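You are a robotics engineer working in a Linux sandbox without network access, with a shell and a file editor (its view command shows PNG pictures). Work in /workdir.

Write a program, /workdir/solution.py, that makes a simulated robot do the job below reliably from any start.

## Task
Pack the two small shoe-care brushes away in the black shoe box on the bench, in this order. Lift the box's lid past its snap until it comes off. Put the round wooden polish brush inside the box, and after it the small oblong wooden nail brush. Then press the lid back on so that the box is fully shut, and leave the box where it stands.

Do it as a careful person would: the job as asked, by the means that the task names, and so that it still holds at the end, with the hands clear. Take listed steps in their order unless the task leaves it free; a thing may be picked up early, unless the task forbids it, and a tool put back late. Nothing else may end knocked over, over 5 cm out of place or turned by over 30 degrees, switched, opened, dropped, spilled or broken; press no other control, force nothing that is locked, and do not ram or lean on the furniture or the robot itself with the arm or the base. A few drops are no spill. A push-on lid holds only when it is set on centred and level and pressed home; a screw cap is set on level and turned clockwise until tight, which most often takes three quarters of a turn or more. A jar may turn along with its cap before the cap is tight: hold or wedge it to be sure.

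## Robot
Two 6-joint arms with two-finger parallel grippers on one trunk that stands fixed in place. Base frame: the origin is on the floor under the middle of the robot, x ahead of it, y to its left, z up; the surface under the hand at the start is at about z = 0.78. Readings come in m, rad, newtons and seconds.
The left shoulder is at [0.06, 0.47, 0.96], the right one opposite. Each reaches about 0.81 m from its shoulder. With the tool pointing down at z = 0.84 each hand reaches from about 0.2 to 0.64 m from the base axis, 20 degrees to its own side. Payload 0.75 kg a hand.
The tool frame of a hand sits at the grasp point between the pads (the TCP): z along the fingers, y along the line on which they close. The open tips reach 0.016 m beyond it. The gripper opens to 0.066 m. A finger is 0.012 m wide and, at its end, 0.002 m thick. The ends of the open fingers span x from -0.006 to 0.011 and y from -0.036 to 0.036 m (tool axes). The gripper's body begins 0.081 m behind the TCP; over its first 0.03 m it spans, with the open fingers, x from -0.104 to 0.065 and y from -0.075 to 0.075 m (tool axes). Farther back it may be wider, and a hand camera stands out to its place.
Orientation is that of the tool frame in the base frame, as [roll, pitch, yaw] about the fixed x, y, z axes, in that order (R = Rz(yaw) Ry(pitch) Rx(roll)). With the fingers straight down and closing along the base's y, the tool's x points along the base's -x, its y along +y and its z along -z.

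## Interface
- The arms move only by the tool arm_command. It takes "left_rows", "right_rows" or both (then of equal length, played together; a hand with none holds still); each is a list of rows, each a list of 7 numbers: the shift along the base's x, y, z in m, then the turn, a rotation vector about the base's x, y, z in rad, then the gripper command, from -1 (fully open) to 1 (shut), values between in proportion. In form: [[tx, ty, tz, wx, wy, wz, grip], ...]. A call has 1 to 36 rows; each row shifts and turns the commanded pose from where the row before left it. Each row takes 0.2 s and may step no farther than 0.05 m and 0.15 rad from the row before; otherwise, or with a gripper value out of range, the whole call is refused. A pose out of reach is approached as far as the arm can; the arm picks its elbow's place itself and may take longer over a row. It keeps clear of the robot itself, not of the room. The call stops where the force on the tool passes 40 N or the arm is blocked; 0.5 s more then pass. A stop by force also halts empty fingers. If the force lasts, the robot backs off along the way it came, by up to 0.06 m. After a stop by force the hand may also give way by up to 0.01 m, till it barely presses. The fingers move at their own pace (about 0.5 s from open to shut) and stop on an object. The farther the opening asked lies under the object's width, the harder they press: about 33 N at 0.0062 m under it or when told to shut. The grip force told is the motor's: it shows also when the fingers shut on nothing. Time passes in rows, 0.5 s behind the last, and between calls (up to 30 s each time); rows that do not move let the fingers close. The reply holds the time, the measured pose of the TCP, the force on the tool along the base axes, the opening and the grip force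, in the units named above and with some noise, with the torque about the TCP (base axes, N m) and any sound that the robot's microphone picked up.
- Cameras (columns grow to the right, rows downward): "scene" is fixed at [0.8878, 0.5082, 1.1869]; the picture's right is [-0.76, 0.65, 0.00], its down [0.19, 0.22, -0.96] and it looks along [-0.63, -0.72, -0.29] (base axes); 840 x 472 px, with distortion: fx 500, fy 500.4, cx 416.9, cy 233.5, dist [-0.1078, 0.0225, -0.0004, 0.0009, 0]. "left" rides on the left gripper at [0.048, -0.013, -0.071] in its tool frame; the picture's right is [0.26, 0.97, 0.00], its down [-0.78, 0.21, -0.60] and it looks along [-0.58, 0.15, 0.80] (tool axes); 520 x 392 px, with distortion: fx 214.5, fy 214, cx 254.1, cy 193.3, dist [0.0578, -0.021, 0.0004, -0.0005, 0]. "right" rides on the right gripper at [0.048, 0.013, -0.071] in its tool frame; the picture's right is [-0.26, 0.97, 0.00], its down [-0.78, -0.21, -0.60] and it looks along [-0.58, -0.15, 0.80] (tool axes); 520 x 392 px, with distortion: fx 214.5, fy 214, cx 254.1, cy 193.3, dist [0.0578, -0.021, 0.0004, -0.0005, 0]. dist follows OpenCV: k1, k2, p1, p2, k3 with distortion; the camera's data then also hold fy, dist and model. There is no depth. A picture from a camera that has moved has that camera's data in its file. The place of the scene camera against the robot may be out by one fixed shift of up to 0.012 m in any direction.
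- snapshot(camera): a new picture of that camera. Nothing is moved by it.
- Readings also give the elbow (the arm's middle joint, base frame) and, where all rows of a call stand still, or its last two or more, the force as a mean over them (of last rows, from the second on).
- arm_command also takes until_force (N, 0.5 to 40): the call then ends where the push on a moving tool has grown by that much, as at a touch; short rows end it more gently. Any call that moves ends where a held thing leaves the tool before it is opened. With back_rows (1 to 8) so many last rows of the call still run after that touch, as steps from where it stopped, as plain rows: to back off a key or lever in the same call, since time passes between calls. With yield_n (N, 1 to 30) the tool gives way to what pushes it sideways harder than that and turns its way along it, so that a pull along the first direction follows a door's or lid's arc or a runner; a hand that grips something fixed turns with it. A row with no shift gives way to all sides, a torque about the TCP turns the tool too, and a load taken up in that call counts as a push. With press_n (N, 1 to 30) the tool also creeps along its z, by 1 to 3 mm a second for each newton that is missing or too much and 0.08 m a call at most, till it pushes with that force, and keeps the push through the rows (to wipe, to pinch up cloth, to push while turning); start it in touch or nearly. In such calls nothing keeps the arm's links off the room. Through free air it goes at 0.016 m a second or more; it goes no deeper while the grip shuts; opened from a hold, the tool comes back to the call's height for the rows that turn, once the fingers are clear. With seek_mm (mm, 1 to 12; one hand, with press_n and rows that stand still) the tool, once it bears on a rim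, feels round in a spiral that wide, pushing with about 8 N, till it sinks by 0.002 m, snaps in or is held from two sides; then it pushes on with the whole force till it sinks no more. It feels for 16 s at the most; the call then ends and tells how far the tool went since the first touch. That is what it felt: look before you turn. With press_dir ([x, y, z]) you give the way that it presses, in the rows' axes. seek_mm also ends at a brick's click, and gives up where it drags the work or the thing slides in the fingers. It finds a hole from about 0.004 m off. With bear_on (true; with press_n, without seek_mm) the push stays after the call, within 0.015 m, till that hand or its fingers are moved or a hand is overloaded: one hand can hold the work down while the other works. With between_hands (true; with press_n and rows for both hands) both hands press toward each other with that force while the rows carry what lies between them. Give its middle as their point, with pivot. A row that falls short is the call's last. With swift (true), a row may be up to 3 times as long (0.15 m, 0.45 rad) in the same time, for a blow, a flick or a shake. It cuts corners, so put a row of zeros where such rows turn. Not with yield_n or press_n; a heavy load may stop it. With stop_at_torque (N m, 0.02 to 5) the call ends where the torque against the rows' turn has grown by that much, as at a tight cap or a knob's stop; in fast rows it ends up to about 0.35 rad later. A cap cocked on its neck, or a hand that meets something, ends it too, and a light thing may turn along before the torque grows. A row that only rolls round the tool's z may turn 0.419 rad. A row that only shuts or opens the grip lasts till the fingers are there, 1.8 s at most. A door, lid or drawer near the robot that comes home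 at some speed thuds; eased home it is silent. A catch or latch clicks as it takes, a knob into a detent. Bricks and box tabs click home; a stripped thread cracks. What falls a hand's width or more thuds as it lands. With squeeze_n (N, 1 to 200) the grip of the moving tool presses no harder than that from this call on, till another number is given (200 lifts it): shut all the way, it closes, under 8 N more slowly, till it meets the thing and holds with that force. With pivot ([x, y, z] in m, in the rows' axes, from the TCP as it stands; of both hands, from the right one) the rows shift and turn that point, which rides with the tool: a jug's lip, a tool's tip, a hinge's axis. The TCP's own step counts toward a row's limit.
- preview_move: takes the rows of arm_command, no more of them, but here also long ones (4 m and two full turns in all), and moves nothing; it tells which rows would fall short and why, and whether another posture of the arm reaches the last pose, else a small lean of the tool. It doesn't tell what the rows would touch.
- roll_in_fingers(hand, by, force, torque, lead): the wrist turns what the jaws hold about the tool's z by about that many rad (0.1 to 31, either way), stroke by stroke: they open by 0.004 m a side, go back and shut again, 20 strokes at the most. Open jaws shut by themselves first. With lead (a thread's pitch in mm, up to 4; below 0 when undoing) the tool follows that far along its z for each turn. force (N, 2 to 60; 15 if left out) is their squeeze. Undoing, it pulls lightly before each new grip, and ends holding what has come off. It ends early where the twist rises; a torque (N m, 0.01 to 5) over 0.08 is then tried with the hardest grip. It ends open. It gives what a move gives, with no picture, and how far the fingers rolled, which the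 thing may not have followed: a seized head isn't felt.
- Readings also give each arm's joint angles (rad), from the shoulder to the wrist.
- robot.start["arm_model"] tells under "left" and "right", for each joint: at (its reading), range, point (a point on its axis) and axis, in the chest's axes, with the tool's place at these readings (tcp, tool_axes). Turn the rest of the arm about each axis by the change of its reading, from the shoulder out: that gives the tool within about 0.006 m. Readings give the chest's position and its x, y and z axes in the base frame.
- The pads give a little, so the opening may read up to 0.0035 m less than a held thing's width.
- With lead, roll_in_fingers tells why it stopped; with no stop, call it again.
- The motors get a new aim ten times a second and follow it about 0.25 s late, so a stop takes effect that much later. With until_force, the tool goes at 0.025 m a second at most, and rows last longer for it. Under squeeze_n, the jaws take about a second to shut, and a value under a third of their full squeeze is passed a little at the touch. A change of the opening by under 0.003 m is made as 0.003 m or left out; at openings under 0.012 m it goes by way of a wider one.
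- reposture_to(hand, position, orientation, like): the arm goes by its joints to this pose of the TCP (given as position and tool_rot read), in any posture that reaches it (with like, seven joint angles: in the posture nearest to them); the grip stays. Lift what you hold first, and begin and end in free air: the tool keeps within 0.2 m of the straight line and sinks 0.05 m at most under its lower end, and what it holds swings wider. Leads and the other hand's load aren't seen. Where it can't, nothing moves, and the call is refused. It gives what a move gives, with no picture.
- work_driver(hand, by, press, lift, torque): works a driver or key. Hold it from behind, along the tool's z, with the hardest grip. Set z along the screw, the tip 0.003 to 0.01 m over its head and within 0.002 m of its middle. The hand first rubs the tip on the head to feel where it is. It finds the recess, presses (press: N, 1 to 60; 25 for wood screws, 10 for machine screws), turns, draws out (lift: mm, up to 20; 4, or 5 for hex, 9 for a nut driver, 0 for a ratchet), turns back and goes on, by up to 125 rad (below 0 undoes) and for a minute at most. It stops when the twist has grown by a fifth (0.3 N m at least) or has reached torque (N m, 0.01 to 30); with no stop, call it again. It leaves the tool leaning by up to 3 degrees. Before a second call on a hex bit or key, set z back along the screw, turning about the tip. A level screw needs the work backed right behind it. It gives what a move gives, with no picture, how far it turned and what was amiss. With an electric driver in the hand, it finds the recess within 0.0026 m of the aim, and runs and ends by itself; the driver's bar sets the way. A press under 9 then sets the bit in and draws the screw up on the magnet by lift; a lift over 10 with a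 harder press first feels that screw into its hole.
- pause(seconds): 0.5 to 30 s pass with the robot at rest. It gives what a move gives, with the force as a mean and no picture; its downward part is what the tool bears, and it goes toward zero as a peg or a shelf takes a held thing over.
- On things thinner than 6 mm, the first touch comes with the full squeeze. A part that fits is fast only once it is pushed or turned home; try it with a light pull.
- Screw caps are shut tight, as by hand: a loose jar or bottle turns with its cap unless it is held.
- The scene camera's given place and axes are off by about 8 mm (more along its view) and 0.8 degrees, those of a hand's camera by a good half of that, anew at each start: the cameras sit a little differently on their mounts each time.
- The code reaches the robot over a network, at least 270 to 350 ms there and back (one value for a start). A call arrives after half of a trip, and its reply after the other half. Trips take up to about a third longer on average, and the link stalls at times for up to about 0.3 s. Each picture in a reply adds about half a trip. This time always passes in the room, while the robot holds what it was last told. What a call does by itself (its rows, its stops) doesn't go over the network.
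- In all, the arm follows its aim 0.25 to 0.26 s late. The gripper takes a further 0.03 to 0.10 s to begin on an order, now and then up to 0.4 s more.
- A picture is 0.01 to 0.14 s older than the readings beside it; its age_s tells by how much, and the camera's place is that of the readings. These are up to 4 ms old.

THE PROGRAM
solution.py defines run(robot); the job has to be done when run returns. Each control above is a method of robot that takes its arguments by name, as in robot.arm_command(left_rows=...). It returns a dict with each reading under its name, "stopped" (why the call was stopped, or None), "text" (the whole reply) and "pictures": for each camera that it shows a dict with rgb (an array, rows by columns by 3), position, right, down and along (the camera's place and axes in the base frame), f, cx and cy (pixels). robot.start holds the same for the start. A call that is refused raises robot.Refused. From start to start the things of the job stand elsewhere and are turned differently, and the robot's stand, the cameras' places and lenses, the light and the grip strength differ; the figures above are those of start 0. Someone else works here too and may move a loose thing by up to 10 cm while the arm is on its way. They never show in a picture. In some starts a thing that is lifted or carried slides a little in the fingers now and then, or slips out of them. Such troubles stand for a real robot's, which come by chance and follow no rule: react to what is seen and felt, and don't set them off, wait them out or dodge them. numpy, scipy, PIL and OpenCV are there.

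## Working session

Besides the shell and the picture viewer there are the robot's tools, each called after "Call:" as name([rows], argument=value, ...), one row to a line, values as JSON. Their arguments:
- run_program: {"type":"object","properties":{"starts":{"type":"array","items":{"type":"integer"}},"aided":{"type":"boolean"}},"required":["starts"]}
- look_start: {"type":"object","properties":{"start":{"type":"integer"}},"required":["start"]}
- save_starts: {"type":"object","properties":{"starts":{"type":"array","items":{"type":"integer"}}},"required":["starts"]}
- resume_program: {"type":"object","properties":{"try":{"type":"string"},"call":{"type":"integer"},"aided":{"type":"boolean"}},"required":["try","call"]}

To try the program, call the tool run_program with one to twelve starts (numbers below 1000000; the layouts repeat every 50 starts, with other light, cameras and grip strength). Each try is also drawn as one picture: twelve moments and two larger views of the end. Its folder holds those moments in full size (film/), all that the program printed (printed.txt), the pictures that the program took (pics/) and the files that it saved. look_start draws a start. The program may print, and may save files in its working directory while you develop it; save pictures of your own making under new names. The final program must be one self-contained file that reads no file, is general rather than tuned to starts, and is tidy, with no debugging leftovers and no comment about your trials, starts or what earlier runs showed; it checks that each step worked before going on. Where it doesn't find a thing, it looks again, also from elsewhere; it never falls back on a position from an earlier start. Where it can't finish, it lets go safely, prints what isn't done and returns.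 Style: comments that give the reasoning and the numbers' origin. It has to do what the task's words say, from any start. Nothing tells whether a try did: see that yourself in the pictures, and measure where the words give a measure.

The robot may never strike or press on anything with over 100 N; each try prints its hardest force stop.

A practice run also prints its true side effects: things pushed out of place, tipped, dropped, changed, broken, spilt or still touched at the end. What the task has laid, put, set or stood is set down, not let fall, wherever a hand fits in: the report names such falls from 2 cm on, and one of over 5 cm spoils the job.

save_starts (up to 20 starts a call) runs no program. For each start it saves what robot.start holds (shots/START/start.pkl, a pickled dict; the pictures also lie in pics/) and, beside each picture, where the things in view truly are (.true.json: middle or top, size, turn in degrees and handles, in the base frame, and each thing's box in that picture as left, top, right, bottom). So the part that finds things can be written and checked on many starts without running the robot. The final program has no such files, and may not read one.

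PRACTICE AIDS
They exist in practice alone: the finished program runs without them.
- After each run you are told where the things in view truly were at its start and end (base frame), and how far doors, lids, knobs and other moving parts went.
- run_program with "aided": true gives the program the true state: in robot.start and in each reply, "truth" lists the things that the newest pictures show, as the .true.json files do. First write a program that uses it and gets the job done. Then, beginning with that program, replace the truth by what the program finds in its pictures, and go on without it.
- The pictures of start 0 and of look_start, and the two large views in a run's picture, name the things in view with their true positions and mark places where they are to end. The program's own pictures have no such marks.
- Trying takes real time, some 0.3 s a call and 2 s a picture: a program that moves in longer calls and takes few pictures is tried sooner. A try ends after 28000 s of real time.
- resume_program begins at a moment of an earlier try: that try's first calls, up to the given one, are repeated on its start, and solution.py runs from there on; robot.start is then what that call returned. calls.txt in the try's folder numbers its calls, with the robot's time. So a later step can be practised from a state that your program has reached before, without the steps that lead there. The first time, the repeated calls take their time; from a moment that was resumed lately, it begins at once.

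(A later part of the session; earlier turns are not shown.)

Call:
run_program(starts=[2049,2019,2014,2041,2003,2007,2022,2030,2036,2044,2048,2011])

```text
start 2049: the program ran to its end; ended at 322 s after 150 calls; force stops 1, the hardest at 40 N; side effects: none; picture: runs/050_start2049/film.png
truly, at the start (base frame, m): shoe box middle [0.46, -0.15, 0.838], turned -90.0 degrees; round polish brush middle [0.563, 0.145, 0.811], turned 47.0 degrees; nail brush middle [0.435, 0.187, 0.797], turned -137.0 degrees; box lid middle [0.46, -0.15, 0.882], turned -90.0 degrees
truly, at the end (base frame, m): shoe box middle [0.462, -0.143, 0.838], turned -90.0 degrees; box lid middle [0.462, -0.143, 0.882], turned -90.0 degrees
truly, parts that move: left bench drawer slides from 0 (shut) to 320 (open) mm: 0 at the start, 0 to 0 on the way, 0 at the end
Setback: the round polish brush is not where it was
Done.

start 2019: the program ran to its end; ended at 283 s after 139 calls; force stops 0; side effects: nail brush was let fall 2 cm into its place; picture: runs/050_start2019/film.png
truly, at the start (base frame, m): shoe box middle [0.46, -0.15, 0.838], turned -90.0 degrees; round polish brush middle [0.565, 0.051, 0.811], turned 3.0 degrees; nail brush middle [0.353, 0.089, 0.797], turned -53.0 degrees; box lid middle [0.46, -0.15, 0.882], turned -90.0 degrees
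truly, at the end (base frame, m): shoe box middle [0.464, -0.144, 0.838], turned -90.0 degrees; box lid middle [0.464, -0.144, 0.882], turned -90.0 degrees
Done.

start 2014: the program ran to its end; ended at 309 s after 147 calls; force stops 0; side effects: none; picture: runs/050_start2014/film.png
truly, at the start (base frame, m): shoe box middle [0.51, -0.15, 0.838], turned -90.0 degrees; round polish brush middle [0.605, 0.058, 0.811], turned 24.0 degrees; nail brush middle [0.572, 0.17, 0.797], turned -169.0 degrees; box lid middle [0.51, -0.15, 0.882], turned -90.0 degrees
truly, at the end (base frame, m): shoe box middle [0.502, -0.15, 0.838], turned -89.0 degrees; box lid middle [0.502, -0.15, 0.882], turned -89.0 degrees
truly, parts that move: left bench drawer slides from 0 (shut) to 320 (open) mm: 0 at the start, 0 to 0 on the way, 0 at the end; right bench drawer slides from 0 (shut) to 320 (open) mm: 0 at the start, 0 to 0 on the way, 0 at the end
Done.

start 2041: the program ran to its end; ended at 304 s after 146 calls; force stops 0; side effects: none; picture: runs/050_start2041/film.png
truly, at the start (base frame, m): shoe box middle [0.46, -0.15, 0.838], turned -90.0 degrees; round polish brush middle [0.547, 0.113, 0.811], turned 29.0 degrees; nail brush middle [0.306, 0.105, 0.797], turned 12.0 degrees; box lid middle [0.46, -0.15, 0.882], turned -90.0 degrees
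truly, at the end (base frame, m): shoe box middle [0.464, -0.145, 0.838], turned -89.0 degrees; box lid middle [0.464, -0.145, 0.882], turned -89.0 degrees
Done.

start 2003: the program ran to its end; ended at 295 s after 142 calls; force stops 0; side effects: none; picture: runs/050_start2003/film.png
truly, at the start (base frame, m): shoe box middle [0.46, -0.1, 0.838], turned -90.0 degrees; round polish brush middle [0.607, 0.101, 0.811], turned -43.0 degrees; nail brush middle [0.378, 0.241, 0.797], turned -130.0 degrees; box lid middle [0.46, -0.1, 0.882], turned -90.0 degrees
truly, at the end (base frame, m): shoe box middle [0.46, -0.102, 0.838], turned -90.0 degrees; box lid middle [0.46, -0.102, 0.882], turned -90.0 degrees
Done.

start 2007: the program ran to its end; ended at 272 s after 135 calls; force stops 0; side effects: none; picture: runs/050_start2007/film.png
truly, at the start (base frame, m): shoe box middle [0.46, -0.05, 0.838], turned -90.0 degrees; round polish brush middle [0.565, 0.31, 0.811], turned -26.0 degrees; nail brush middle [0.4, 0.277, 0.797], turned 147.0 degrees; box lid middle [0.46, -0.05, 0.882], turned -90.0 degrees
truly, at the end (base frame, m): shoe box middle [0.464, -0.051, 0.838], turned -89.0 degrees; box lid middle [0.464, -0.051, 0.882], turned -89.0 degrees; left bench drawer middle [0.448, 0.2, 0.672], slid to 0.0 (shut 0.0, open 0.32)
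truly, parts that move: left bench drawer slides from 0 (shut) to 320 (open) mm: 0 at the start, 0 to 0 on the way, 0 at the end
Done.

start 2022: the program ran to its end; ended at 325 s after 146 calls; force stops 0; side effects: sole brush was dropped, not set down; nail brush was let fall 17 cm into its place; picture: runs/050_start2022/film.png
truly, at the start (base frame, m): shoe box middle [0.46, -0.05, 0.838], turned -90.0 degrees; round polish brush middle [0.482, 0.343, 0.811], turned 179.0 degrees; nail brush middle [0.477, 0.231, 0.797], turned -58.0 degrees; box lid middle [0.46, -0.05, 0.882], turned -90.0 degrees
truly, at the end (base frame, m): shoe box middle [0.459, -0.052, 0.838], turned -91.0 degrees; box lid middle [0.459, -0.052, 0.882], turned -91.0 degrees
truly, parts that move: left bench drawer slides from 0 (shut) to 320 (open) mm: 0 at the start, 0 to 0 on the way, 0 at the end; right bench drawer slides from 0 (shut) to 320 (open) mm: 0 at the start, 0 to 0 on the way, 0 at the end
Setback: stopped in row 23 (left hand): the held thing left the tool
Done.

start 2030: the program ran to its end; ended at 304 s after 148 calls; force stops 0; side effects: none; picture: runs/050_start2030/film.png
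truly, at the start (base frame, m): shoe box middle [0.46, -0.1, 0.838], turned -90.0 degrees; round polish brush middle [0.594, 0.141, 0.811], turned 9.0 degrees; nail brush middle [0.382, 0.147, 0.797], turned 7.0 degrees; box lid middle [0.46, -0.1, 0.882], turned -90.0 degrees
truly, at the end (base frame, m): shoe box middle [0.463, -0.1, 0.838], turned -90.0 degrees; box lid middle [0.463, -0.1, 0.882], turned -90.0 degrees
Setback: the round polish brush is not where it was
Done.

start 2036: the program ran to its end; ended at 275 s after 137 calls; force stops 0; side effects: none; picture: runs/050_start2036/film.png
truly, at the start (base frame, m): shoe box middle [0.51, -0.1, 0.838], turned -90.0 degrees; round polish brush middle [0.594, 0.101, 0.811], turned 42.0 degrees; nail brush middle [0.482, 0.157, 0.797], turned 117.0 degrees; box lid middle [0.51, -0.1, 0.882], turned -90.0 degrees
truly, at the end (base frame, m): shoe box middle [0.513, -0.093, 0.838], turned -90.0 degrees; box lid middle [0.513, -0.093, 0.882], turned -90.0 degrees
truly, parts that move: left bench drawer slides from 0 (shut) to 320 (open) mm: 0 at the start, 0 to 0 on the way, 0 at the end; right bench drawer slides from 0 (shut) to 320 (open) mm: 0 at the start, 0 to 0 on the way, 0 at the end
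Done.

start 2044: the program ran to its end; ended at 280 s after 117 calls; force stops 0; side effects: none; picture: runs/050_start2044/film.png
truly, at the start (base frame, m): shoe box middle [0.51, -0.1, 0.838], turned -90.0 degrees; round polish brush middle [0.639, 0.173, 0.811], turned -170.0 degrees; nail brush middle [0.382, 0.187, 0.797], turned -77.0 degrees; box lid middle [0.51, -0.1, 0.882], turned -90.0 degrees
truly, at the end (base frame, m): shoe box middle [0.517, -0.091, 0.838], turned -91.0 degrees; round polish brush middle [0.657, 0.077, 0.811], turned -170.0 degrees; nail brush middle [0.382, 0.187, 0.797], turned -77.0 degrees; box lid middle [0.515, -0.222, 0.886], turned -91.0 degrees; black school shoe middle [0.66, 0.388, 0.822], turned -89.0 degrees; black polish lid middle [0.855, 0.22, 0.799], turned -90.0 degrees; black polish tin middle [0.855, 0.22, 0.79], turned -90.0 degrees; crumb of dried mud middle [0.565, -0.77, 0.786], turned -50.0 degrees; black school shoe middle [0.672, 0.501, 0.823], turned -87.0 degrees; crumb of dried mud middle [0.578, -0.819, 0.785], turned -10.0 degrees; sponge middle [0.92, -0.04, 0.796]; plastic bath mug middle [0.992, 0.152, 0.838], turned -100.0 degrees; crumb of dried mud middle [0.556, -0.847, 0.787], turned 30.0 degrees
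truly, parts that move: left bench drawer slides from 0 (shut) to 320 (open) mm: 0 at the start, 0 to 0 on the way, 0 at the end
Setback: the round polish brush is not where it was
Setback: the round polish brush cannot be reached
Setback: the round polish brush cannot be reached
Setback: the round polish brush cannot be reached
Setback: the round polish brush cannot be reached
Setback: the round polish brush cannot be reached
Setback: the round polish brush cannot be reached
Setback: the round polish brush cannot be reached
Setback: the round polish brush cannot be reached
Setback: the round polish brush cannot be reached
Not done: put the round polish brush in; put the nail brush in; press the lid back on

start 2048: the program ran to its end; ended at 279 s after 138 calls; force stops 0; side effects: nail brush was let fall 3 cm into its place; picture: runs/050_start2048/film.png
truly, at the start (base frame, m): shoe box middle [0.46, -0.15, 0.838], turned -90.0 degrees; round polish brush middle [0.568, 0.05, 0.811], turned 31.0 degrees; nail brush middle [0.395, 0.161, 0.797], turned 145.0 degrees; box lid middle [0.46, -0.15, 0.882], turned -90.0 degrees
truly, at the end (base frame, m): shoe box middle [0.463, -0.149, 0.838], turned -89.0 degrees; box lid middle [0.463, -0.149, 0.882], turned -89.0 degrees
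Done.

start 2011: the program ran to its end; ended at 286 s after 138 calls; force stops 0; side effects: none; picture: runs/050_start2011/film.png
truly, at the start (base frame, m): shoe box middle [0.46, -0.1, 0.838], turned -90.0 degrees; round polish brush middle [0.589, 0.212, 0.811], turned -110.0 degrees; nail brush middle [0.435, 0.273, 0.797], turned 89.0 degrees; box lid middle [0.46, -0.1, 0.882], turned -90.0 degrees
truly, at the end (base frame, m): shoe box middle [0.455, -0.101, 0.838], turned -87.0 degrees; box lid middle [0.455, -0.101, 0.882], turned -87.0 degrees
Done.
```

View /workdir/runs/050_start2044/film.png

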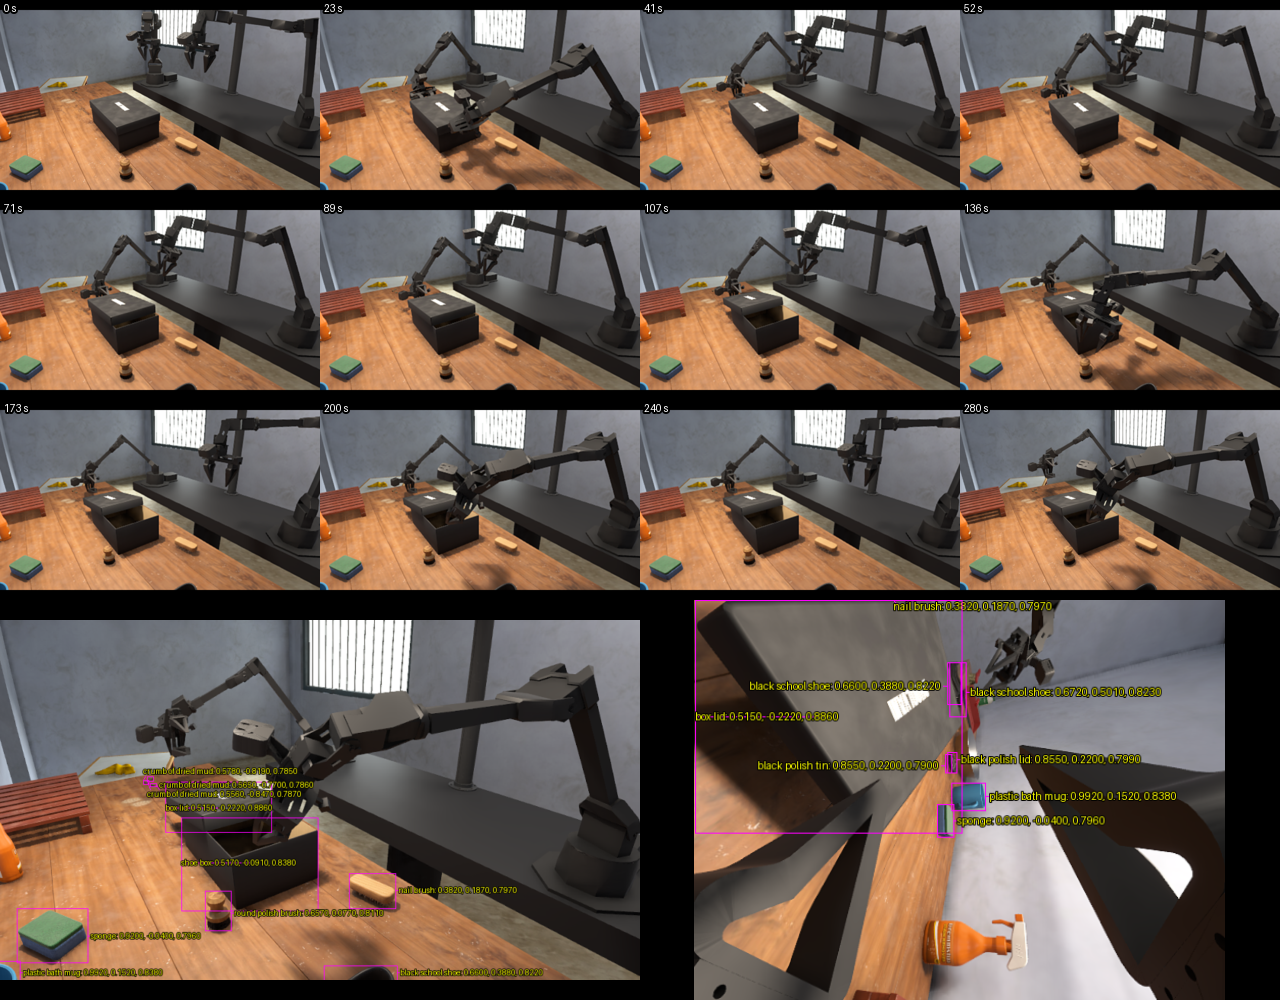

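```bash
cd /workdir; sed -n 820,1130p solution.py
```

```text
    for _ in range(4 if tiles else 0):
        # Half a tile is 0.12 rad wide.
        rough = {k: rough.get(k) or match(view, in_box, points[k] - 0.02 * Z, ROUGH, 0.12 * ranges[k]) for k in tiles}
        find = max(rough.values(), key=lambda find: find.score)
        if find.score < 0.35:
            break
        find = follow(view, in_box, match(view, in_box, find.spot, SHAPES, 0.03), 0.008)
        if find.score > 0.55 and allowed(find.middle, 0):
            finds.append(find)
        view.free = view.free & ~cv2.dilate(np.maximum(*silhouette(view, find.brush, find.pose)), np.ones((5, 5)))
        rough = {k: other for k, other in rough.items() if apart(other.spot, find.spot) > 0.08}
    return finds


# ---------------------------------------------------------------- where to grip and to set down

PAD = np.array([0.004, 0, 0.007])           # the part of the finger pads that grips a brush
WALL = 0.003                                # thickness of the box's walls and floor


def hand_points(opening):
    """Points about 0.01 m apart on the edges of the hand."""
    blocks = HAND + [part[0] for piece in (0, 1) for part in finger_parts(opening, piece)]
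    lines = [np.linspace(*corners[[a, b]], int(np.linalg.norm(corners[a] - corners[b]) / 0.01) + 2)
             for corners in blocks for a, b, *_ in EDGES]
    return np.unique(np.concatenate(lines), axis=0)


class Ground:
    """A height map of the bench with the box and its lid, and posts (x, y, radius, top) for the rest.

    All round the box the ground is `around` high.
    """
    CELL = 0.002
    CORNER = np.array([0.0, -0.5])

    def __init__(self, box, lid, posts, around=0.0):
        self.box, self.grown = box, {}
        xy = np.moveaxis(np.mgrid[:450, :550], 0, -1) * self.CELL + self.CORNER
        beyond = (np.abs((xy - box.p[:2]) @ box.R[:2, :2]) - BOX[:2] / 2).max(-1)
        self.heights = np.where(beyond > 0, around, np.where(beyond < -WALL, WALL, BOX[2])).astype(np.float32)
        corners = (box * lid).at(LID_PART[0])
        outline = cv2.convexHull(np.rint((corners[:, :2] - self.CORNER) / self.CELL)[:, ::-1].astype(np.int32))
        cv2.fillConvexPoly(self.heights, outline, corners[:, 2].max() - BENCH)
        for x, y, radius, top in posts:
            i, j = np.rint(([x, y] - self.CORNER) / self.CELL).astype(int)
            post = cv2.circle(np.zeros_like(self.heights), (j, i), int(radius / self.CELL), top - BENCH, -1)
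            self.heights = np.maximum(self.heights, post)

    def lowest(self, points, spots, margin):
        """How low a body can come straight down over each spot, keeping `margin` to the sides.

        `points` (..., 3) are the body's, from its origin; `spots` (..., 2) are for that origin.
        """
        if margin not in self.grown:
            disc = cv2.getStructuringElement(cv2.MORPH_ELLIPSE, (2 * round(margin / self.CELL) + 1,) * 2)
            self.grown[margin] = BENCH + cv2.dilate(self.heights + (self.heights > 0.02) * margin / 2, disc)
        cells = np.rint((points[..., :2] + spots[..., None, :] - self.CORNER) / self.CELL).astype(int)
        i, j = np.moveaxis(cells.clip(0, np.array(self.heights.shape) - 1), -1, 0)
        return (self.grown[margin][i, j] - points[..., 2]).max(-1)


def clutter(view, find):
    """Posts for what is not bench round a brush. None of it is taken to be higher than a shoe."""
    # A leaning hand spans up to 0.2 m from the brush. Under x = 0.3 the floor would pass for clutter.
    points = np.mgrid[-0.2:0.201:0.01, -0.2:0.201:0.01, 0:1].reshape(3, -1).T + find.spot
    points = points[points[:, 0] > 0.3]
    own = cv2.dilate(np.maximum(*silhouette(view, find.brush, find.pose)), np.ones((21, 21)))
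    brown, seen = view.sample(np.maximum(cv2.blur(view.brown, (5, 5)), own), points[None])
    return [(x, y, 0.006, BENCH + 0.1) for x, y, _ in points[(seen & (brown < 0.15))[0]]]


def posts_for(brush, pose):
    """Posts that cover a brush."""
    points = pose.at(brush.points)
    spine = pose.at(brush.middle + np.outer([-0.03, 0, 0.03], brush.axis))
    return [(x, y, 0.022, points[:, 2].max()) for x, y in np.unique(spine[:, :2].round(3), axis=0)]


def leaning(yaw, forward, sideways):
    """Tool axes for fingers that point down but for a lean about the tool's y and x (degrees)."""
    return Rotation.from_euler("ZYX", np.stack([yaw, forward + 180, sideways], -1), degrees=True).as_matrix()


def reaches(arm, p, R, reach=REACH - 0.004):
    """Whether the hand gets there, with its roll clear of the stop: half a turn from its camera facing the arm."""
    facing = dots(units((p - arm.shoulder)[..., :2]), units(R[..., :2, 0]))
    return (arm.stretch(p, R) < reach) & (facing < 0.85) & (arm.bend(p, R) > 0.3)


def turned_by(R, points):
    return np.swapaxes(R @ points.T, -1, -2)


class Places:
    """Hand poses in the box's open half, each as low as the hand fits.

    The left arm barely reaches into a box that stands to the right. It has to lean, and its
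    camera then comes down on the rim, so a few degrees decide how low a brush can be let go.
    """
    # A place is x and y in the box's frame, and the three angles of `leaning`.
    GRID = np.mgrid[-0.06:0.061:0.01, 0.03:0.131:0.01, 0:360:15, -40:41:10, -20:21:10].reshape(5, -1).T
    STEPS = np.array([0.01, 0.01, 15, 10, 10])

    def __init__(self, arm, ground, opening):
        self.arm, self.ground, self.points = arm, ground, hand_points(opening)
        rated = np.concatenate([self.rate(part) for part in np.array_split(self.GRID, 100)])
        rated, random = rated[np.argsort(rated[:, 5:].sum(1))[:3000]], np.random.default_rng(0)
        # Each of the lowest places is bettered on its own, so that they stay as varied as they are.
        for _ in range(12):
            tries = self.rate(rated[:, :5] + 0.3 * self.STEPS * random.standard_normal((len(rated), 5)))
            rated = np.where(tries[:, 5:].sum(1, keepdims=True) < rated[:, 5:].sum(1, keepdims=True), tries, rated)
        self.varied = rated
        # For each spot of the grid, how low the hand still gets once a brush stands there.
        spots = np.unique(self.GRID[:, :2], axis=0)
        free = np.linalg.norm(spots[:, None] - rated[:, :2], axis=-1) > 0.065
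        left_over = np.where(free, rated[:, 5], 1).min(1)
        self.loss = NearestNDInterpolator(spots, left_over - left_over.min())

    def frames(self, places):
        return self.ground.box.at(places[:, :2] @ [X, Y] + 0.07 * Z), leaning(*places[:, 2:5].T)

    def rate(self, places):
        """The places, each with its lowest height (2 m if out of reach) and a charge (m) for awkwardness."""
        spots, R = self.frames(places)
        near = reaches(self.arm, spots, R)
        points = turned_by(R[near], self.points)
        tight, roomy = np.full((2, len(places)), 2.0)
        tight[near], roomy[near] = (self.ground.lowest(points, spots[near, :2], margin) for margin in (0.006, 0.012))
        heights = np.where(roomy < tight + 0.006, roomy, tight)
        charges = (0.006 * (heights < roomy) + np.abs(places[:, 3:5]) @ [0.0001, 0.0002]
                   + 0.15 * (self.arm.stretch(spots, R) - EASY_REACH).clip(0))
        return np.c_[places, heights, charges]

    def costs(self, rated, brush, held):
        """Costs and hand heights for setting down a brush that lies at `held` in the tool frame.

        The cost is how far its middle sinks when let go, plus the charges.
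        """
        spots, R = self.frames(rated)
        points = turned_by(R, held.at(brush.probes))
        heights = np.maximum(rated[:, 5], self.ground.lowest(points, spots[:, :2], 0.008))
        middles = R @ held.at(brush.middle)
        fall = (heights + middles[:, 2] - (BENCH + WALL + brush.middle[2])).clip(0)
        tilt = np.degrees(np.arccos(np.clip((R @ held.R[:, 2])[:, 2], -1, 1)))
        # A fall weighs the more the longer it is. The round brush topples when it lands aslant.
        costs = fall + 800 * fall ** 3 + rated[:, 6] + np.minimum(tilt, 45) * (0.0008 if brush is ROUND else 0.00005)
        if brush is ROUND:
            # The flatter nail brush, which comes next, has more need of a low hand.
            costs += 2.5 * self.loss(rated[:, :2])
        return costs, heights

    def best(self, brush, held):
        """The best hand pose, found by scattering ever closer round the best so far."""
        rated, random = self.varied, np.random.default_rng(0)
        for spread in (0.5, 0.4, 0.3, 0.2, 0.1):
            rated = rated[np.argsort(self.costs(rated, brush, held)[0])[:50]]
            tries = np.repeat(rated[:, :5], 30, 0) + spread * self.STEPS * random.standard_normal((1500, 5))
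            rated = np.r_[rated, self.rate(tries)]
        costs, heights = self.costs(rated, brush, held)
        k = costs.argmin()
        spots, R = self.frames(rated)
        return Pose([*spots[k, :2], heights[k]], R[k])


def hovering(grip, back):
    """A pose on the way down to a grip. Drawn back along its fingers, the hand keeps the brush in view."""
    return grip.shifted(0.02 * Z - back * grip.R[:, 2])


def best_grip(arm, find, ground, places, failed):
    """The hand pose that grips a brush clear of everything and lets it be set down best."""
    axis = find.pose.R @ find.brush.axis
    heading = np.degrees(np.arctan2(axis[1], axis[0]))
    yaws = range(0, 360, 20) if abs(axis[2]) > 0.9 else (heading, heading + 180)
    points, options = hand_points(min(find.rest.width + 0.024, FULL_OPENING)), []
    for grip, forward, sideways in itertools.product(find.rest.grips, range(-50, 31, 10), (-20, -12, 0, 12, 20)):
        setting_down = None
        for yaw in yaws:
            R = leaning(yaw, forward, sideways)
            hand = Pose(find.pose.at(grip) - R @ PAD, R)
            if not reaches(arm, hand.p, R):
                continue
            way = np.array([hand.p, hovering(hand, 0.025).p, hovering(hand, 0.055).p])
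            margins = [m for m in (0.004, 0.01, 0.02) if all(ground.lowest(points @ R.T, way[:, :2], m) < way[:, 2])]
            if not margins:
                continue
            if setting_down is None or len(yaws) == 2:
                setting_down = places.costs(places.varied, find.brush, hand.inverse() * find.pose)[0].min()
            off_middle = apart(find.pose.at(grip), find.spot)
            # The farthest leans bring the camera or a finger close to the bench: they are for far brushes only.
            lean = 0.0001 * abs(forward) + 0.0005 * abs(sideways) + 0.04 * (forward < -40) + 0.04 * (abs(sideways) > 12)
            options.append((setting_down + lean + 25 * off_middle ** 2
                            + 0.6 * (0.02 - max(margins)) + 0.4 * max(arm.stretch(hand.p, R) - 0.57, 0)
                            + 0.001 * np.linalg.norm(log(R @ arm.pose.R.T))
                            + 0.02 * sum(distance(hand, other) < 0.04 for other in failed), hand))
    return min(options, key=lambda option: option[0])[1] if options else None


# ---------------------------------------------------------------- keeping track by the hand cameras

Shot = namedtuple("Shot", "arm picture reading J opening other")


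class Sight(namedtuple("Sight", "box lid offsets covariance hits shares surprise")):
    """The box and the lid as fitted to some shots; hits and shares are for the two in turn.

    The lid's pose is in the right hand's frame while that holds it, else in the box's frame.
    """

    def fits(self, k, hits):
        # A wrong fit covers under half of an outline. But the box's foot may be lost in its own
        # shadow, so less will do for a box that is found within three deviations of its place.
        return self.hits[k] >= hits and self.shares[k] > (0.3 if k == 0 and self.surprise < 3 else 0.55)

    @property
    def merit(self):
        return np.dot(self.hits, self.shares)


class Eyes:
    """Where the box and the hands truly are: a Kalman filter fed with the box's outline.

    Its state is the error of each joint's reading (left, right) and the box's x, y and yaw.
    """

    def __init__(self, body):
        self.body = body
        pictures = body.robot.start["pictures"]
        self.given = {arm: arm.reading.inverse() * camera_frame(pictures[arm.side]) for arm in body.arms}
        self.gains = {arm: colour_gains(pictures[arm.side]) for arm in body.arms}
        self.mounts, self.mounted = dict(self.given), set()
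        self.slots = dict(zip(body.arms, (slice(0, 6), slice(6, 12))))
        self.last_q = {arm: arm.q for arm in body.arms}
        self.box, self.lid = None, SHUT
        # Joint errors of 1.5 degrees make up the hands' stated error of 2 to 6 degrees.
        self.covariance = np.diag(np.r_[np.full(12, np.radians(1.5)), 0.03, 0.03, 0.2] ** 2)

    def shoot(self, arm, picture=None):
        if picture is None:
            reply = self.body.robot.snapshot(camera=arm.side)
            self.body.listen(reply)
            picture = reply["pictures"][arm.side]
        # Play and sag make the joints' errors wander as the posture changes.
        wander = min(0.002 + 0.02 * np.abs(arm.q - self.last_q[arm]).max(), 0.012)
        self.covariance[self.slots[arm], self.slots[arm]] += wander ** 2 * np.eye(6)
        self.last_q[arm] = arm.q
        other = next(other for other in self.body.arms if other is not arm)
        return Shot(arm, dict(picture, gains=self.gains[arm]), camera_frame(picture) * self.given[arm].inverse(),
                    arm.J, arm.opening, (other.pose, other.opening))

    def box_may_have_moved(self, shift, yaw):
        self.covariance[12:, 12:] += np.diag([shift, shift, yaw]) ** 2

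    def view(self, shot):
        view = View(shot.picture, shot.reading.plus(shot.J @ shot.arm.offset), self.mounts[shot.arm])
        other_pose, other_opening = shot.other
        for piece in (0, 1):
            for corners, _ in finger_parts(shot.opening, piece):
                view.cover(view.pose.at(corners), 3)
            for corners, _ in finger_parts(other_opening, piece):
                view.cover(other_pose.at(corners), 6)
        for corners in HAND:
            view.cover(other_pose.at(corners), 6)
        if shot.arm is self.body.left and shot.arm.load:
            view.cover(view.pose.at(BRUSH_IN_HAND), 3)
        return view

    def viewpoint(self, arm, spot, tried=()):
        """The hand pose, well above everything and away from those tried, that best sees round a spot."""
        view = View(self.body.robot.start["pictures"][arm.side], Pose(), self.mounts[arm])
        for corners, _ in finger_parts(FULL_OPENING, 0) + finger_parts(FULL_OPENING, 1):
            view.cover(corners, 1)
        view.free = cv2.erode(view.free, np.ones((31, 31)), borderValue=0)
        random = np.random.default_rng(0)
        R = leaning(*random.uniform([0, -45, -30], [360, 45, 30], (20000, 3)).T)
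        p = spot * [1, 1, 0] + random.uniform([-0.18, -0.18, 0.975], [0.12, 0.18, 1.05], (20000, 3))
        near = reaches(arm, p, R, max(EASY_REACH, np.percentile(arm.stretch(p, R), 1)))
        p, R = p[near], R[near]
        eyes = p + R @ view.mount.p
        points = spot + random.standard_normal((60, 3)) * [0.03, 0.03, 0.01]
        inside = over_box(self.box, spot)
        points = points[over_box(self.box, points) == inside]
        box, lid = Thing(self.box, BOX_PART, lid_part(self.lid)).blocks()
        seen = (view.sample(view.brown, (points - p[:, None]) @ R)[1] & (lid.met(points, eyes[:, None]) == NOTHING)
                & (box.met(points, eyes[:, None]) == (CARD if inside else NOTHING)))
        turns = Rotation.from_matrix(R @ arm.pose.R.T).magnitude()
        score = seen.mean(1) - 1.5 * np.linalg.norm(eyes - spot, axis=1) - 0.04 * turns
        for pose in tried:
            score -= 0.5 * (np.linalg.norm(eyes - pose.at(view.mount.p), axis=1) < 0.06)
        return Pose(p[score.argmax()], R[score.argmax()])

    def fit_mount(self, shots):
        """Find a camera's true place on its hand from where it sees the open finger tips."""
        arm = shots[0].arm
        views = [View(shot.picture, self.given[arm]) for shot in shots]
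        fingers = Thing(Pose(), *finger_parts(shots[0].opening, 0), glossy=True)
        # The stated errors: some 4 mm, more along the view, and half a degree.
        root = np.kron(np.eye(2), self.given[arm].R) * [0.004, 0.004, 0.007, 0.007, 0.007, 0.007]
        fit = fit_outlines(views, [fingers], dict.fromkeys(views, root))
        # A third of the model's outline lies across the fingers, and dark things hide more.
        if fit.shares[0] > 0.35:
            self.mounts[arm] = views[0].camera
            self.mounted.add(arm)

    def sight(self, shots, box=None, lid=None, loose=False):
        """Fit the box to the shots, without believing the result yet.

        The lid is fitted apart from the box if it is held, or if a guess `lid` is given. Unless
        it is taken to be `loose`, it only moves as far as the fingers or the box's walls let it.
        """
```

```bash
cd /workdir; sed -n 1500,1813p solution.py
```

```text
            lifted = right.pose.turned(turn(self.box.R[:, 0], 4), right.pose.p)
            lifted.p[2] = BENCH + BOX[2] + 0.05
            self.body.move({right: lifted}, step=0.008, swing=0.03, touching=True)
            if any(self.guide_lid_down() for _ in range(3)):
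                self.body.move({right: self.holding_lid(*FUNNEL[-1])}, step=0.004, swing=0.02, touching=True)
            self.eyes.lid = astride(SET_DOWN)
            self.let_lid_go()
        finally:
            self.body.set_gap(right, FULL_OPENING)
            self.draw_back(right)

    def slide_lid_aside(self):
        right = self.right
        try:
            self.pinch_lid()
            start, shift = right.pose, shift_of(self.lid)
            goal = start.shifted(self.box.R @ [0, shift - ASIDE, 0.002])
            # A lid that slips on the way is let go just as carefully, and then looked at anew.
            with contextlib.suppress(Setback):
                self.body.move({right: goal}, step=0.008, touching=True)
            self.eyes.lid = astride(shift + apart(start.p, right.pose.p))
            self.let_lid_go()
        finally:
            self.body.set_gap(right, FULL_OPENING)
            self.draw_back(right)

    def push_lid(self, side):
        """Push the lid's left (1) or right (-1) end to its place; the other end then drops over the rim."""
        arm = self.left if side > 0 else self.right
        end = self.lid.at([0, side * LID[1] / 2, 0])
        # Pushed low on its skirt, the lid drops most readily.
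        home = np.array([0, side * LID[1] / 2, max(end[2] - 0.004, SHUT.p[2] - 0.01)])

        def pose(point):
            return self.box * at_tip(point, inward(side))

        self.travel({arm: pose(end + [0, side * 0.04, 0.02])})
        self.check_box()
        arm.gap = 0.0
        try:
            self.body.settle({arm: pose(end + side * 0.014 * Y)}, step=0.01)
            # The slanting fingers touch 0.004 m ahead of their middle.
            self.body.move({arm: [pose(end + side * 0.004 * Y), pose(home + side * 0.002 * Y)]},
                           step=0.006, touching=True)
            # Tilted, the lid only just spans the box. So the fingers go down to the wall, and up it
            # again to lift the skirt by about 0.01 m, which lets the other end clear the rim.
            way = [(0.005, 0), (0.005, -0.026), (-0.005, -0.026), (-0.005, -0.006)]
            self.body.move({arm: [arm.pose.shifted(self.box.R @ [0, side * y, z]) for y, z in way]},
                           step=0.005, touching=True, rest=2)
        finally:
            self.draw_back(arm)

    def press_lid(self):
        """Press on the lid's middle, harder each time, till the snap is heard to take."""
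        right = self.right

        def pose(height):
            # Leaning away from the shoulder, the hand gets there with the elbow well bent.
            return self.box * at_tip([0, 0, SHUT.p[2] + LID[2] / 2 + height], leaning(45, -30, 0))

        right.gap = 0.0
        self.travel({self.left: self.box * Pose([-0.12, 0.27, 0.28], DOWN), right: pose(0.03)})
        try:
            # The hand's height is only known to 0.01 m, which is worth 20 N either way.
            for force in range(0, 49, 8):
                self.body.move({right: pose(0.004)}, step=0.006, least=3, push={right: -force * Z}, rest=3)
                # The snap takes from about 8 N on; some more makes sure that the lid is right down.
                if right.force[2] > (14 if self.snapped else 30):
                    break
        finally:
            self.body.move({right: pose(0.05)}, step=0.01, touching=True)
            self.eyes.box_may_have_moved(0.005, 0.02)
            right.gap = FULL_OPENING

    def lay_lid_astride(self):
        """Lift the lid and lay it down anew; if its right end stands up on the rim, push it over first."""
        if shift_of(self.lid) < -0.003 or self.lid.R[2, 1] < -0.05:
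            self.push_lid(1)
        else:
            self.lift_lid()

    def open_box(self):
        for _ in range(5):
            while self.snapped:
                if not self.squeezes:
                    raise Setback("the lid's snap does not give")
                self.pry(self.squeezes.pop(0))
            self.find_lid()
            if self.been_off and shift_of(self.lid) > ASIDE - 0.012:
                return
            if self.been_off and lies_astride(self.lid):
                self.slide_lid_aside()
            else:
                self.lay_lid_astride()
        raise Setback("the lid does not come aside")

    def close_box(self):
        pushes = 0
        for _ in range(8):
            self.find_lid()
            # The light box gives way a little to each push. Its place is known to about 0.01 m.
            way = self.box.inverse().at(self.stand.p)[1]
            if self.lid is SHUT and not self.snapped:
                self.press_lid()
            elif self.lid is SHUT:
                if abs(way) < 0.025:
                    return
                self.push_box(np.clip(way, -0.06, 0.06))
            elif pushes < 3 and (lies_astride(self.lid) or shift_of(self.lid) > 2 * SET_DOWN):
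                self.push_lid(-1)
                pushes += 1
            else:
                self.lay_lid_astride()
                pushes = 0
        raise Setback("the lid does not shut")

    # ------------------------------------------------------------ the brushes

    def left_view(self):
        shots = self.shoot(self.left)
        self.eyes.look(shots)
        view = self.eyes.view(shots[0])
        view.cover((self.box * self.lid).at(LID_PART[0]), 3)
        return view

    def bench_view(self):
        view = self.left_view()
        view.cover(self.box.at(BOX_PART[0]), 3)
        return view

    def see_in_box(self, brush):
        """Whether the brush shows in the box; its pose is noted."""
        before = len(self.packed) - (brush in self.packed)
        x, y, _ = self.packed[brush].at(brush.middle) if brush in self.packed else 0.08 * Y
        spot, tried = self.box.at([np.clip(x, -0.07, 0.07), np.clip(y, 0.02, 0.13), 0.03]), []
        for _ in range(3):
            tried.append(self.eyes.viewpoint(self.left, spot, tried))
            self.travel({self.left: tried[-1]})
            view = self.left_view()
            view.free &= view.mask(self.box.at(cuboid([*BOX[:2] - 0.016, 0], BOX[2] * Z)), 1)
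            finds = find_brushes(view, True, lambda point, margin: over_box(self.box, point, margin))
            own = [find for find in finds if find.brush is brush]
            if own:
                self.packed[brush] = self.box.inverse() * own[0].pose
            # Leaning on a wall or on the other one, a brush may be taken for the wrong kind.
            if own or len(finds) > before > 0:
                return True
        return False

    def search(self, brush):
        """Look for a brush on the bench, going close to whatever may be it.

        Returns the find, posts for the other brush and posts for the clutter round it, or None.
        """
        hints, examined, others = [], [], []
        # Scattered a little, the spots give each search other views.
        spots = [self.box.at([*self.random.normal(spot, 0.02), 0.02]) for spot in SPOTS]
        self.travel({self.left: LOOKOUT})
        while True:
            view = self.bench_view()
            finds = find_brushes(view, False, on_bench)
            others += [find for find in finds if find.score > 0.66]
            for find in sorted(finds, key=lambda find: (find.brush is brush, find.score), reverse=True):
                # Partly hidden, the nail brush's end can pass for the round brush. So only a view
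                # that is aimed at it is believed, and not against a better match of the other kind.
                rivals = [other.score for other in others
                          if other.brush is not find.brush and apart(other.spot, find.spot) < 0.035]
                sure = (examined and apart(find.spot, examined[-1]) < 0.04
                        and find.score > max([0.66, *rivals]) and find.visible(view) > 0.75)
                if sure and find.brush is brush:
                    posts = [post for other in others if apart(other.spot, find.spot) > 0.035
                             for post in posts_for(other.brush, other.pose)]
                    return find, posts, clutter(view, find)
                if not sure and all(apart(find.spot, other) > 0.03 for other in examined + hints):
                    hints.insert(0 if find.brush is brush else len(hints), find.middle)
            if not (hints or spots):
                return None
            examined.append((hints or spots).pop(0))
            self.travel({self.left: self.eyes.viewpoint(self.left, examined[-1])})

    def places(self, gap):
        posts = [post for brush, pose in self.packed.items() for post in posts_for(brush, self.box * pose)]
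        # With the bench raised to the rim, nothing can be planned to straddle a wall.
        return Places(self.left, Ground(self.box, self.lid, posts, around=BOX[2]), gap)

    def plan_grip(self, find, posts, guessed, places):
        """The best grip, and by how many degrees the closing fingers will turn the brush."""
        # A far brush that lies crosswise can only be gripped askew, and then at its middle.
        central = find._replace(rest=find.rest._replace(grips=find.rest.grips[:1]))
        # Clutter is only guessed from its outline, so it must not rule out every grip.
        for skew, others in itertools.product((0, -30, 30), (posts + guessed, posts)):
            turned = central._replace(yaw=find.yaw + skew) if skew else find
            grip = best_grip(self.left, turned, Ground(self.box, self.lid, others), places, self.failed_grips)
            if grip:
                return grip, skew
        raise Setback(f"the {find.brush.name} cannot be reached")

    def see_again(self, find):
        """Look at a brush from nearer by; return the view and the bettered find."""
        view = self.bench_view()
        new = follow(view, False, find, 0.025)
        # A picture tells nothing along its line of sight, so the least shift that fits it is
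        # taken. The hand's height is about twice as sure as its place over the bench.
        weights = np.array([1, 1, 2])
        ray, shift = unit(weights * (new.middle - view.camera.p)), weights * (new.spot - find.spot)
        shift = (shift - ray * (ray @ shift)) / weights
        # Bare bench scores up to 0.45; a brush against a busy background, from 0.5.
        if new.score < 0.47 * max(new.visible(view), 0.5) or np.linalg.norm(shift) > 0.015:
            raise Setback(f"the {find.brush.name} is not where it was")
        return view, new._replace(spot=find.spot + shift)

    def pick(self, find, posts, guessed):
        """Grip a brush, looking again at each stage of the way down, and lift it."""
        left, width = self.left, find.rest.width
        places = self.places(width + 0.012)
        grip, _ = self.plan_grip(find, posts, guessed, places)
        try:
            self.travel({left: hovering(grip, 0.055)})
            view, find = self.see_again(find)
            grip, skew = self.plan_grip(find, posts, guessed + clutter(view, find), places)
            self.body.move({left: left.route(hovering(grip, 0.025))}, step=0.015)
            _, close = self.see_again(find)
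            grip = grip.shifted(close.middle - find.middle)
            left.gap = FULL_OPENING if skew else min(width + 0.024, FULL_OPENING)
            self.body.settle({left: [hovering(grip, 0.0), grip]}, step=0.008, within=0.003)
            self.body.set_gap(left, 0.0)
            if abs(left.opening - width) > 0.008:
                self.body.set_gap(left, FULL_OPENING)
                raise Setback(f"the fingers missed the {find.brush.name}")
            left.load, self.picked_at = left.pose.inverse() * close._replace(yaw=close.yaw + skew).pose, left.pose
            self.body.move({left: left.pose.shifted(0.04 * Z)}, step=0.012)
        except Setback:
            self.failed_grips.append(grip)
            raise

    def put(self, brush):
        """Set the held brush down in the box."""
        left, held = self.left, self.left.load
        gap = left.opening + 0.014
        place = self.box.inverse() * self.places(gap).best(brush, held)
        # A long move may end 0.02 m low; the brush still has to pass well over the rim.
        hang = -(held.at(brush.points) @ place.R[2]).min()
        above = Pose([*place.p[:2], BOX[2] + 0.045 + max(hang, 0.045)], place.R)
        try:
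            self.travel({left: self.box * above})
            self.check_box()
            self.body.settle({left: self.box * above}, within=0.003)
            self.body.move({left: self.box * place.shifted(0.015 * Z)}, step=0.012)
            # The stretched arm stops some millimetres short, and a light touch does no harm.
            for beyond in (0.004, 0.009):
                if left.pose.p[2] > BENCH + place.p[2]:
                    self.body.move({left: self.box * place.shifted(-beyond * Z)}, step=0.005, touching=True)
            self.body.set_gap(left, gap)
        finally:
            # Let go or slipped, a brush that left the hand over the box has most likely gone inside.
            if not left.load and over_box(self.box, left.pose.at(held.p)):
                self.packed[brush] = self.box.inverse() * left.pose * held
            self.body.move({left: raised(left.pose)}, step=0.015, touching=True)
            self.eyes.box_may_have_moved(0.008, 0.03)

    def pack(self, brush):
        left = self.left
        if not left.load:
            left.gap = FULL_OPENING
            found = self.search(brush)
            if not found:
                # In the box it may lie out of sight, under the lid or behind a wall.
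                if brush in self.packed or (self.picked_at and self.see_in_box(brush)):
                    return
                raise Setback(f"the {brush.name} was not found")
            self.packed.pop(brush, None)
            self.pick(*found)
        self.put(brush)
        left.gap = FULL_OPENING
        if not self.see_in_box(brush):
            raise Setback(f"the {brush.name} is not seen in the box")

    # ------------------------------------------------------------ the whole

    def insist(self, step):
        """Try a step till it works, each time from what is then seen; tell whether it did."""
        for _ in range(10):
            try:
                if self.lost:
                    self.find_box()
                step()
                return True
            # A picture that shows nothing of use can also make a fit break down.
            except (Setback, self.body.robot.Refused, ValueError, IndexError, cv2.error) as setback:
                print(f"Setback: {setback}")
        return False

    def leave(self):
        """Put back a brush that is still held, and take both hands clear."""
        if self.left.load:
            self.travel({self.left: self.picked_at.shifted(0.02 * Z)})
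            self.body.move({self.left: self.picked_at}, step=0.005, touching=True)
            self.body.set_gap(self.left, FULL_OPENING)
        self.body.move({arm: raised(arm.pose) for arm in self.body.arms})

    def work(self):
        steps = [("take the lid off", self.open_box),
                 (f"put the {ROUND.name} in", lambda: self.pack(ROUND)),
                 (f"put the {NAIL.name} in", lambda: self.pack(NAIL)),
                 ("press the lid back on", self.close_box)]
        while steps and self.insist(steps[0][1]):
            steps.pop(0)
        self.lost = False
        self.insist(self.leave)
        print("Not done: " + "; ".join(name for name, _ in steps) if steps else "Done.")


def run(robot):
    Job(robot).work()
```

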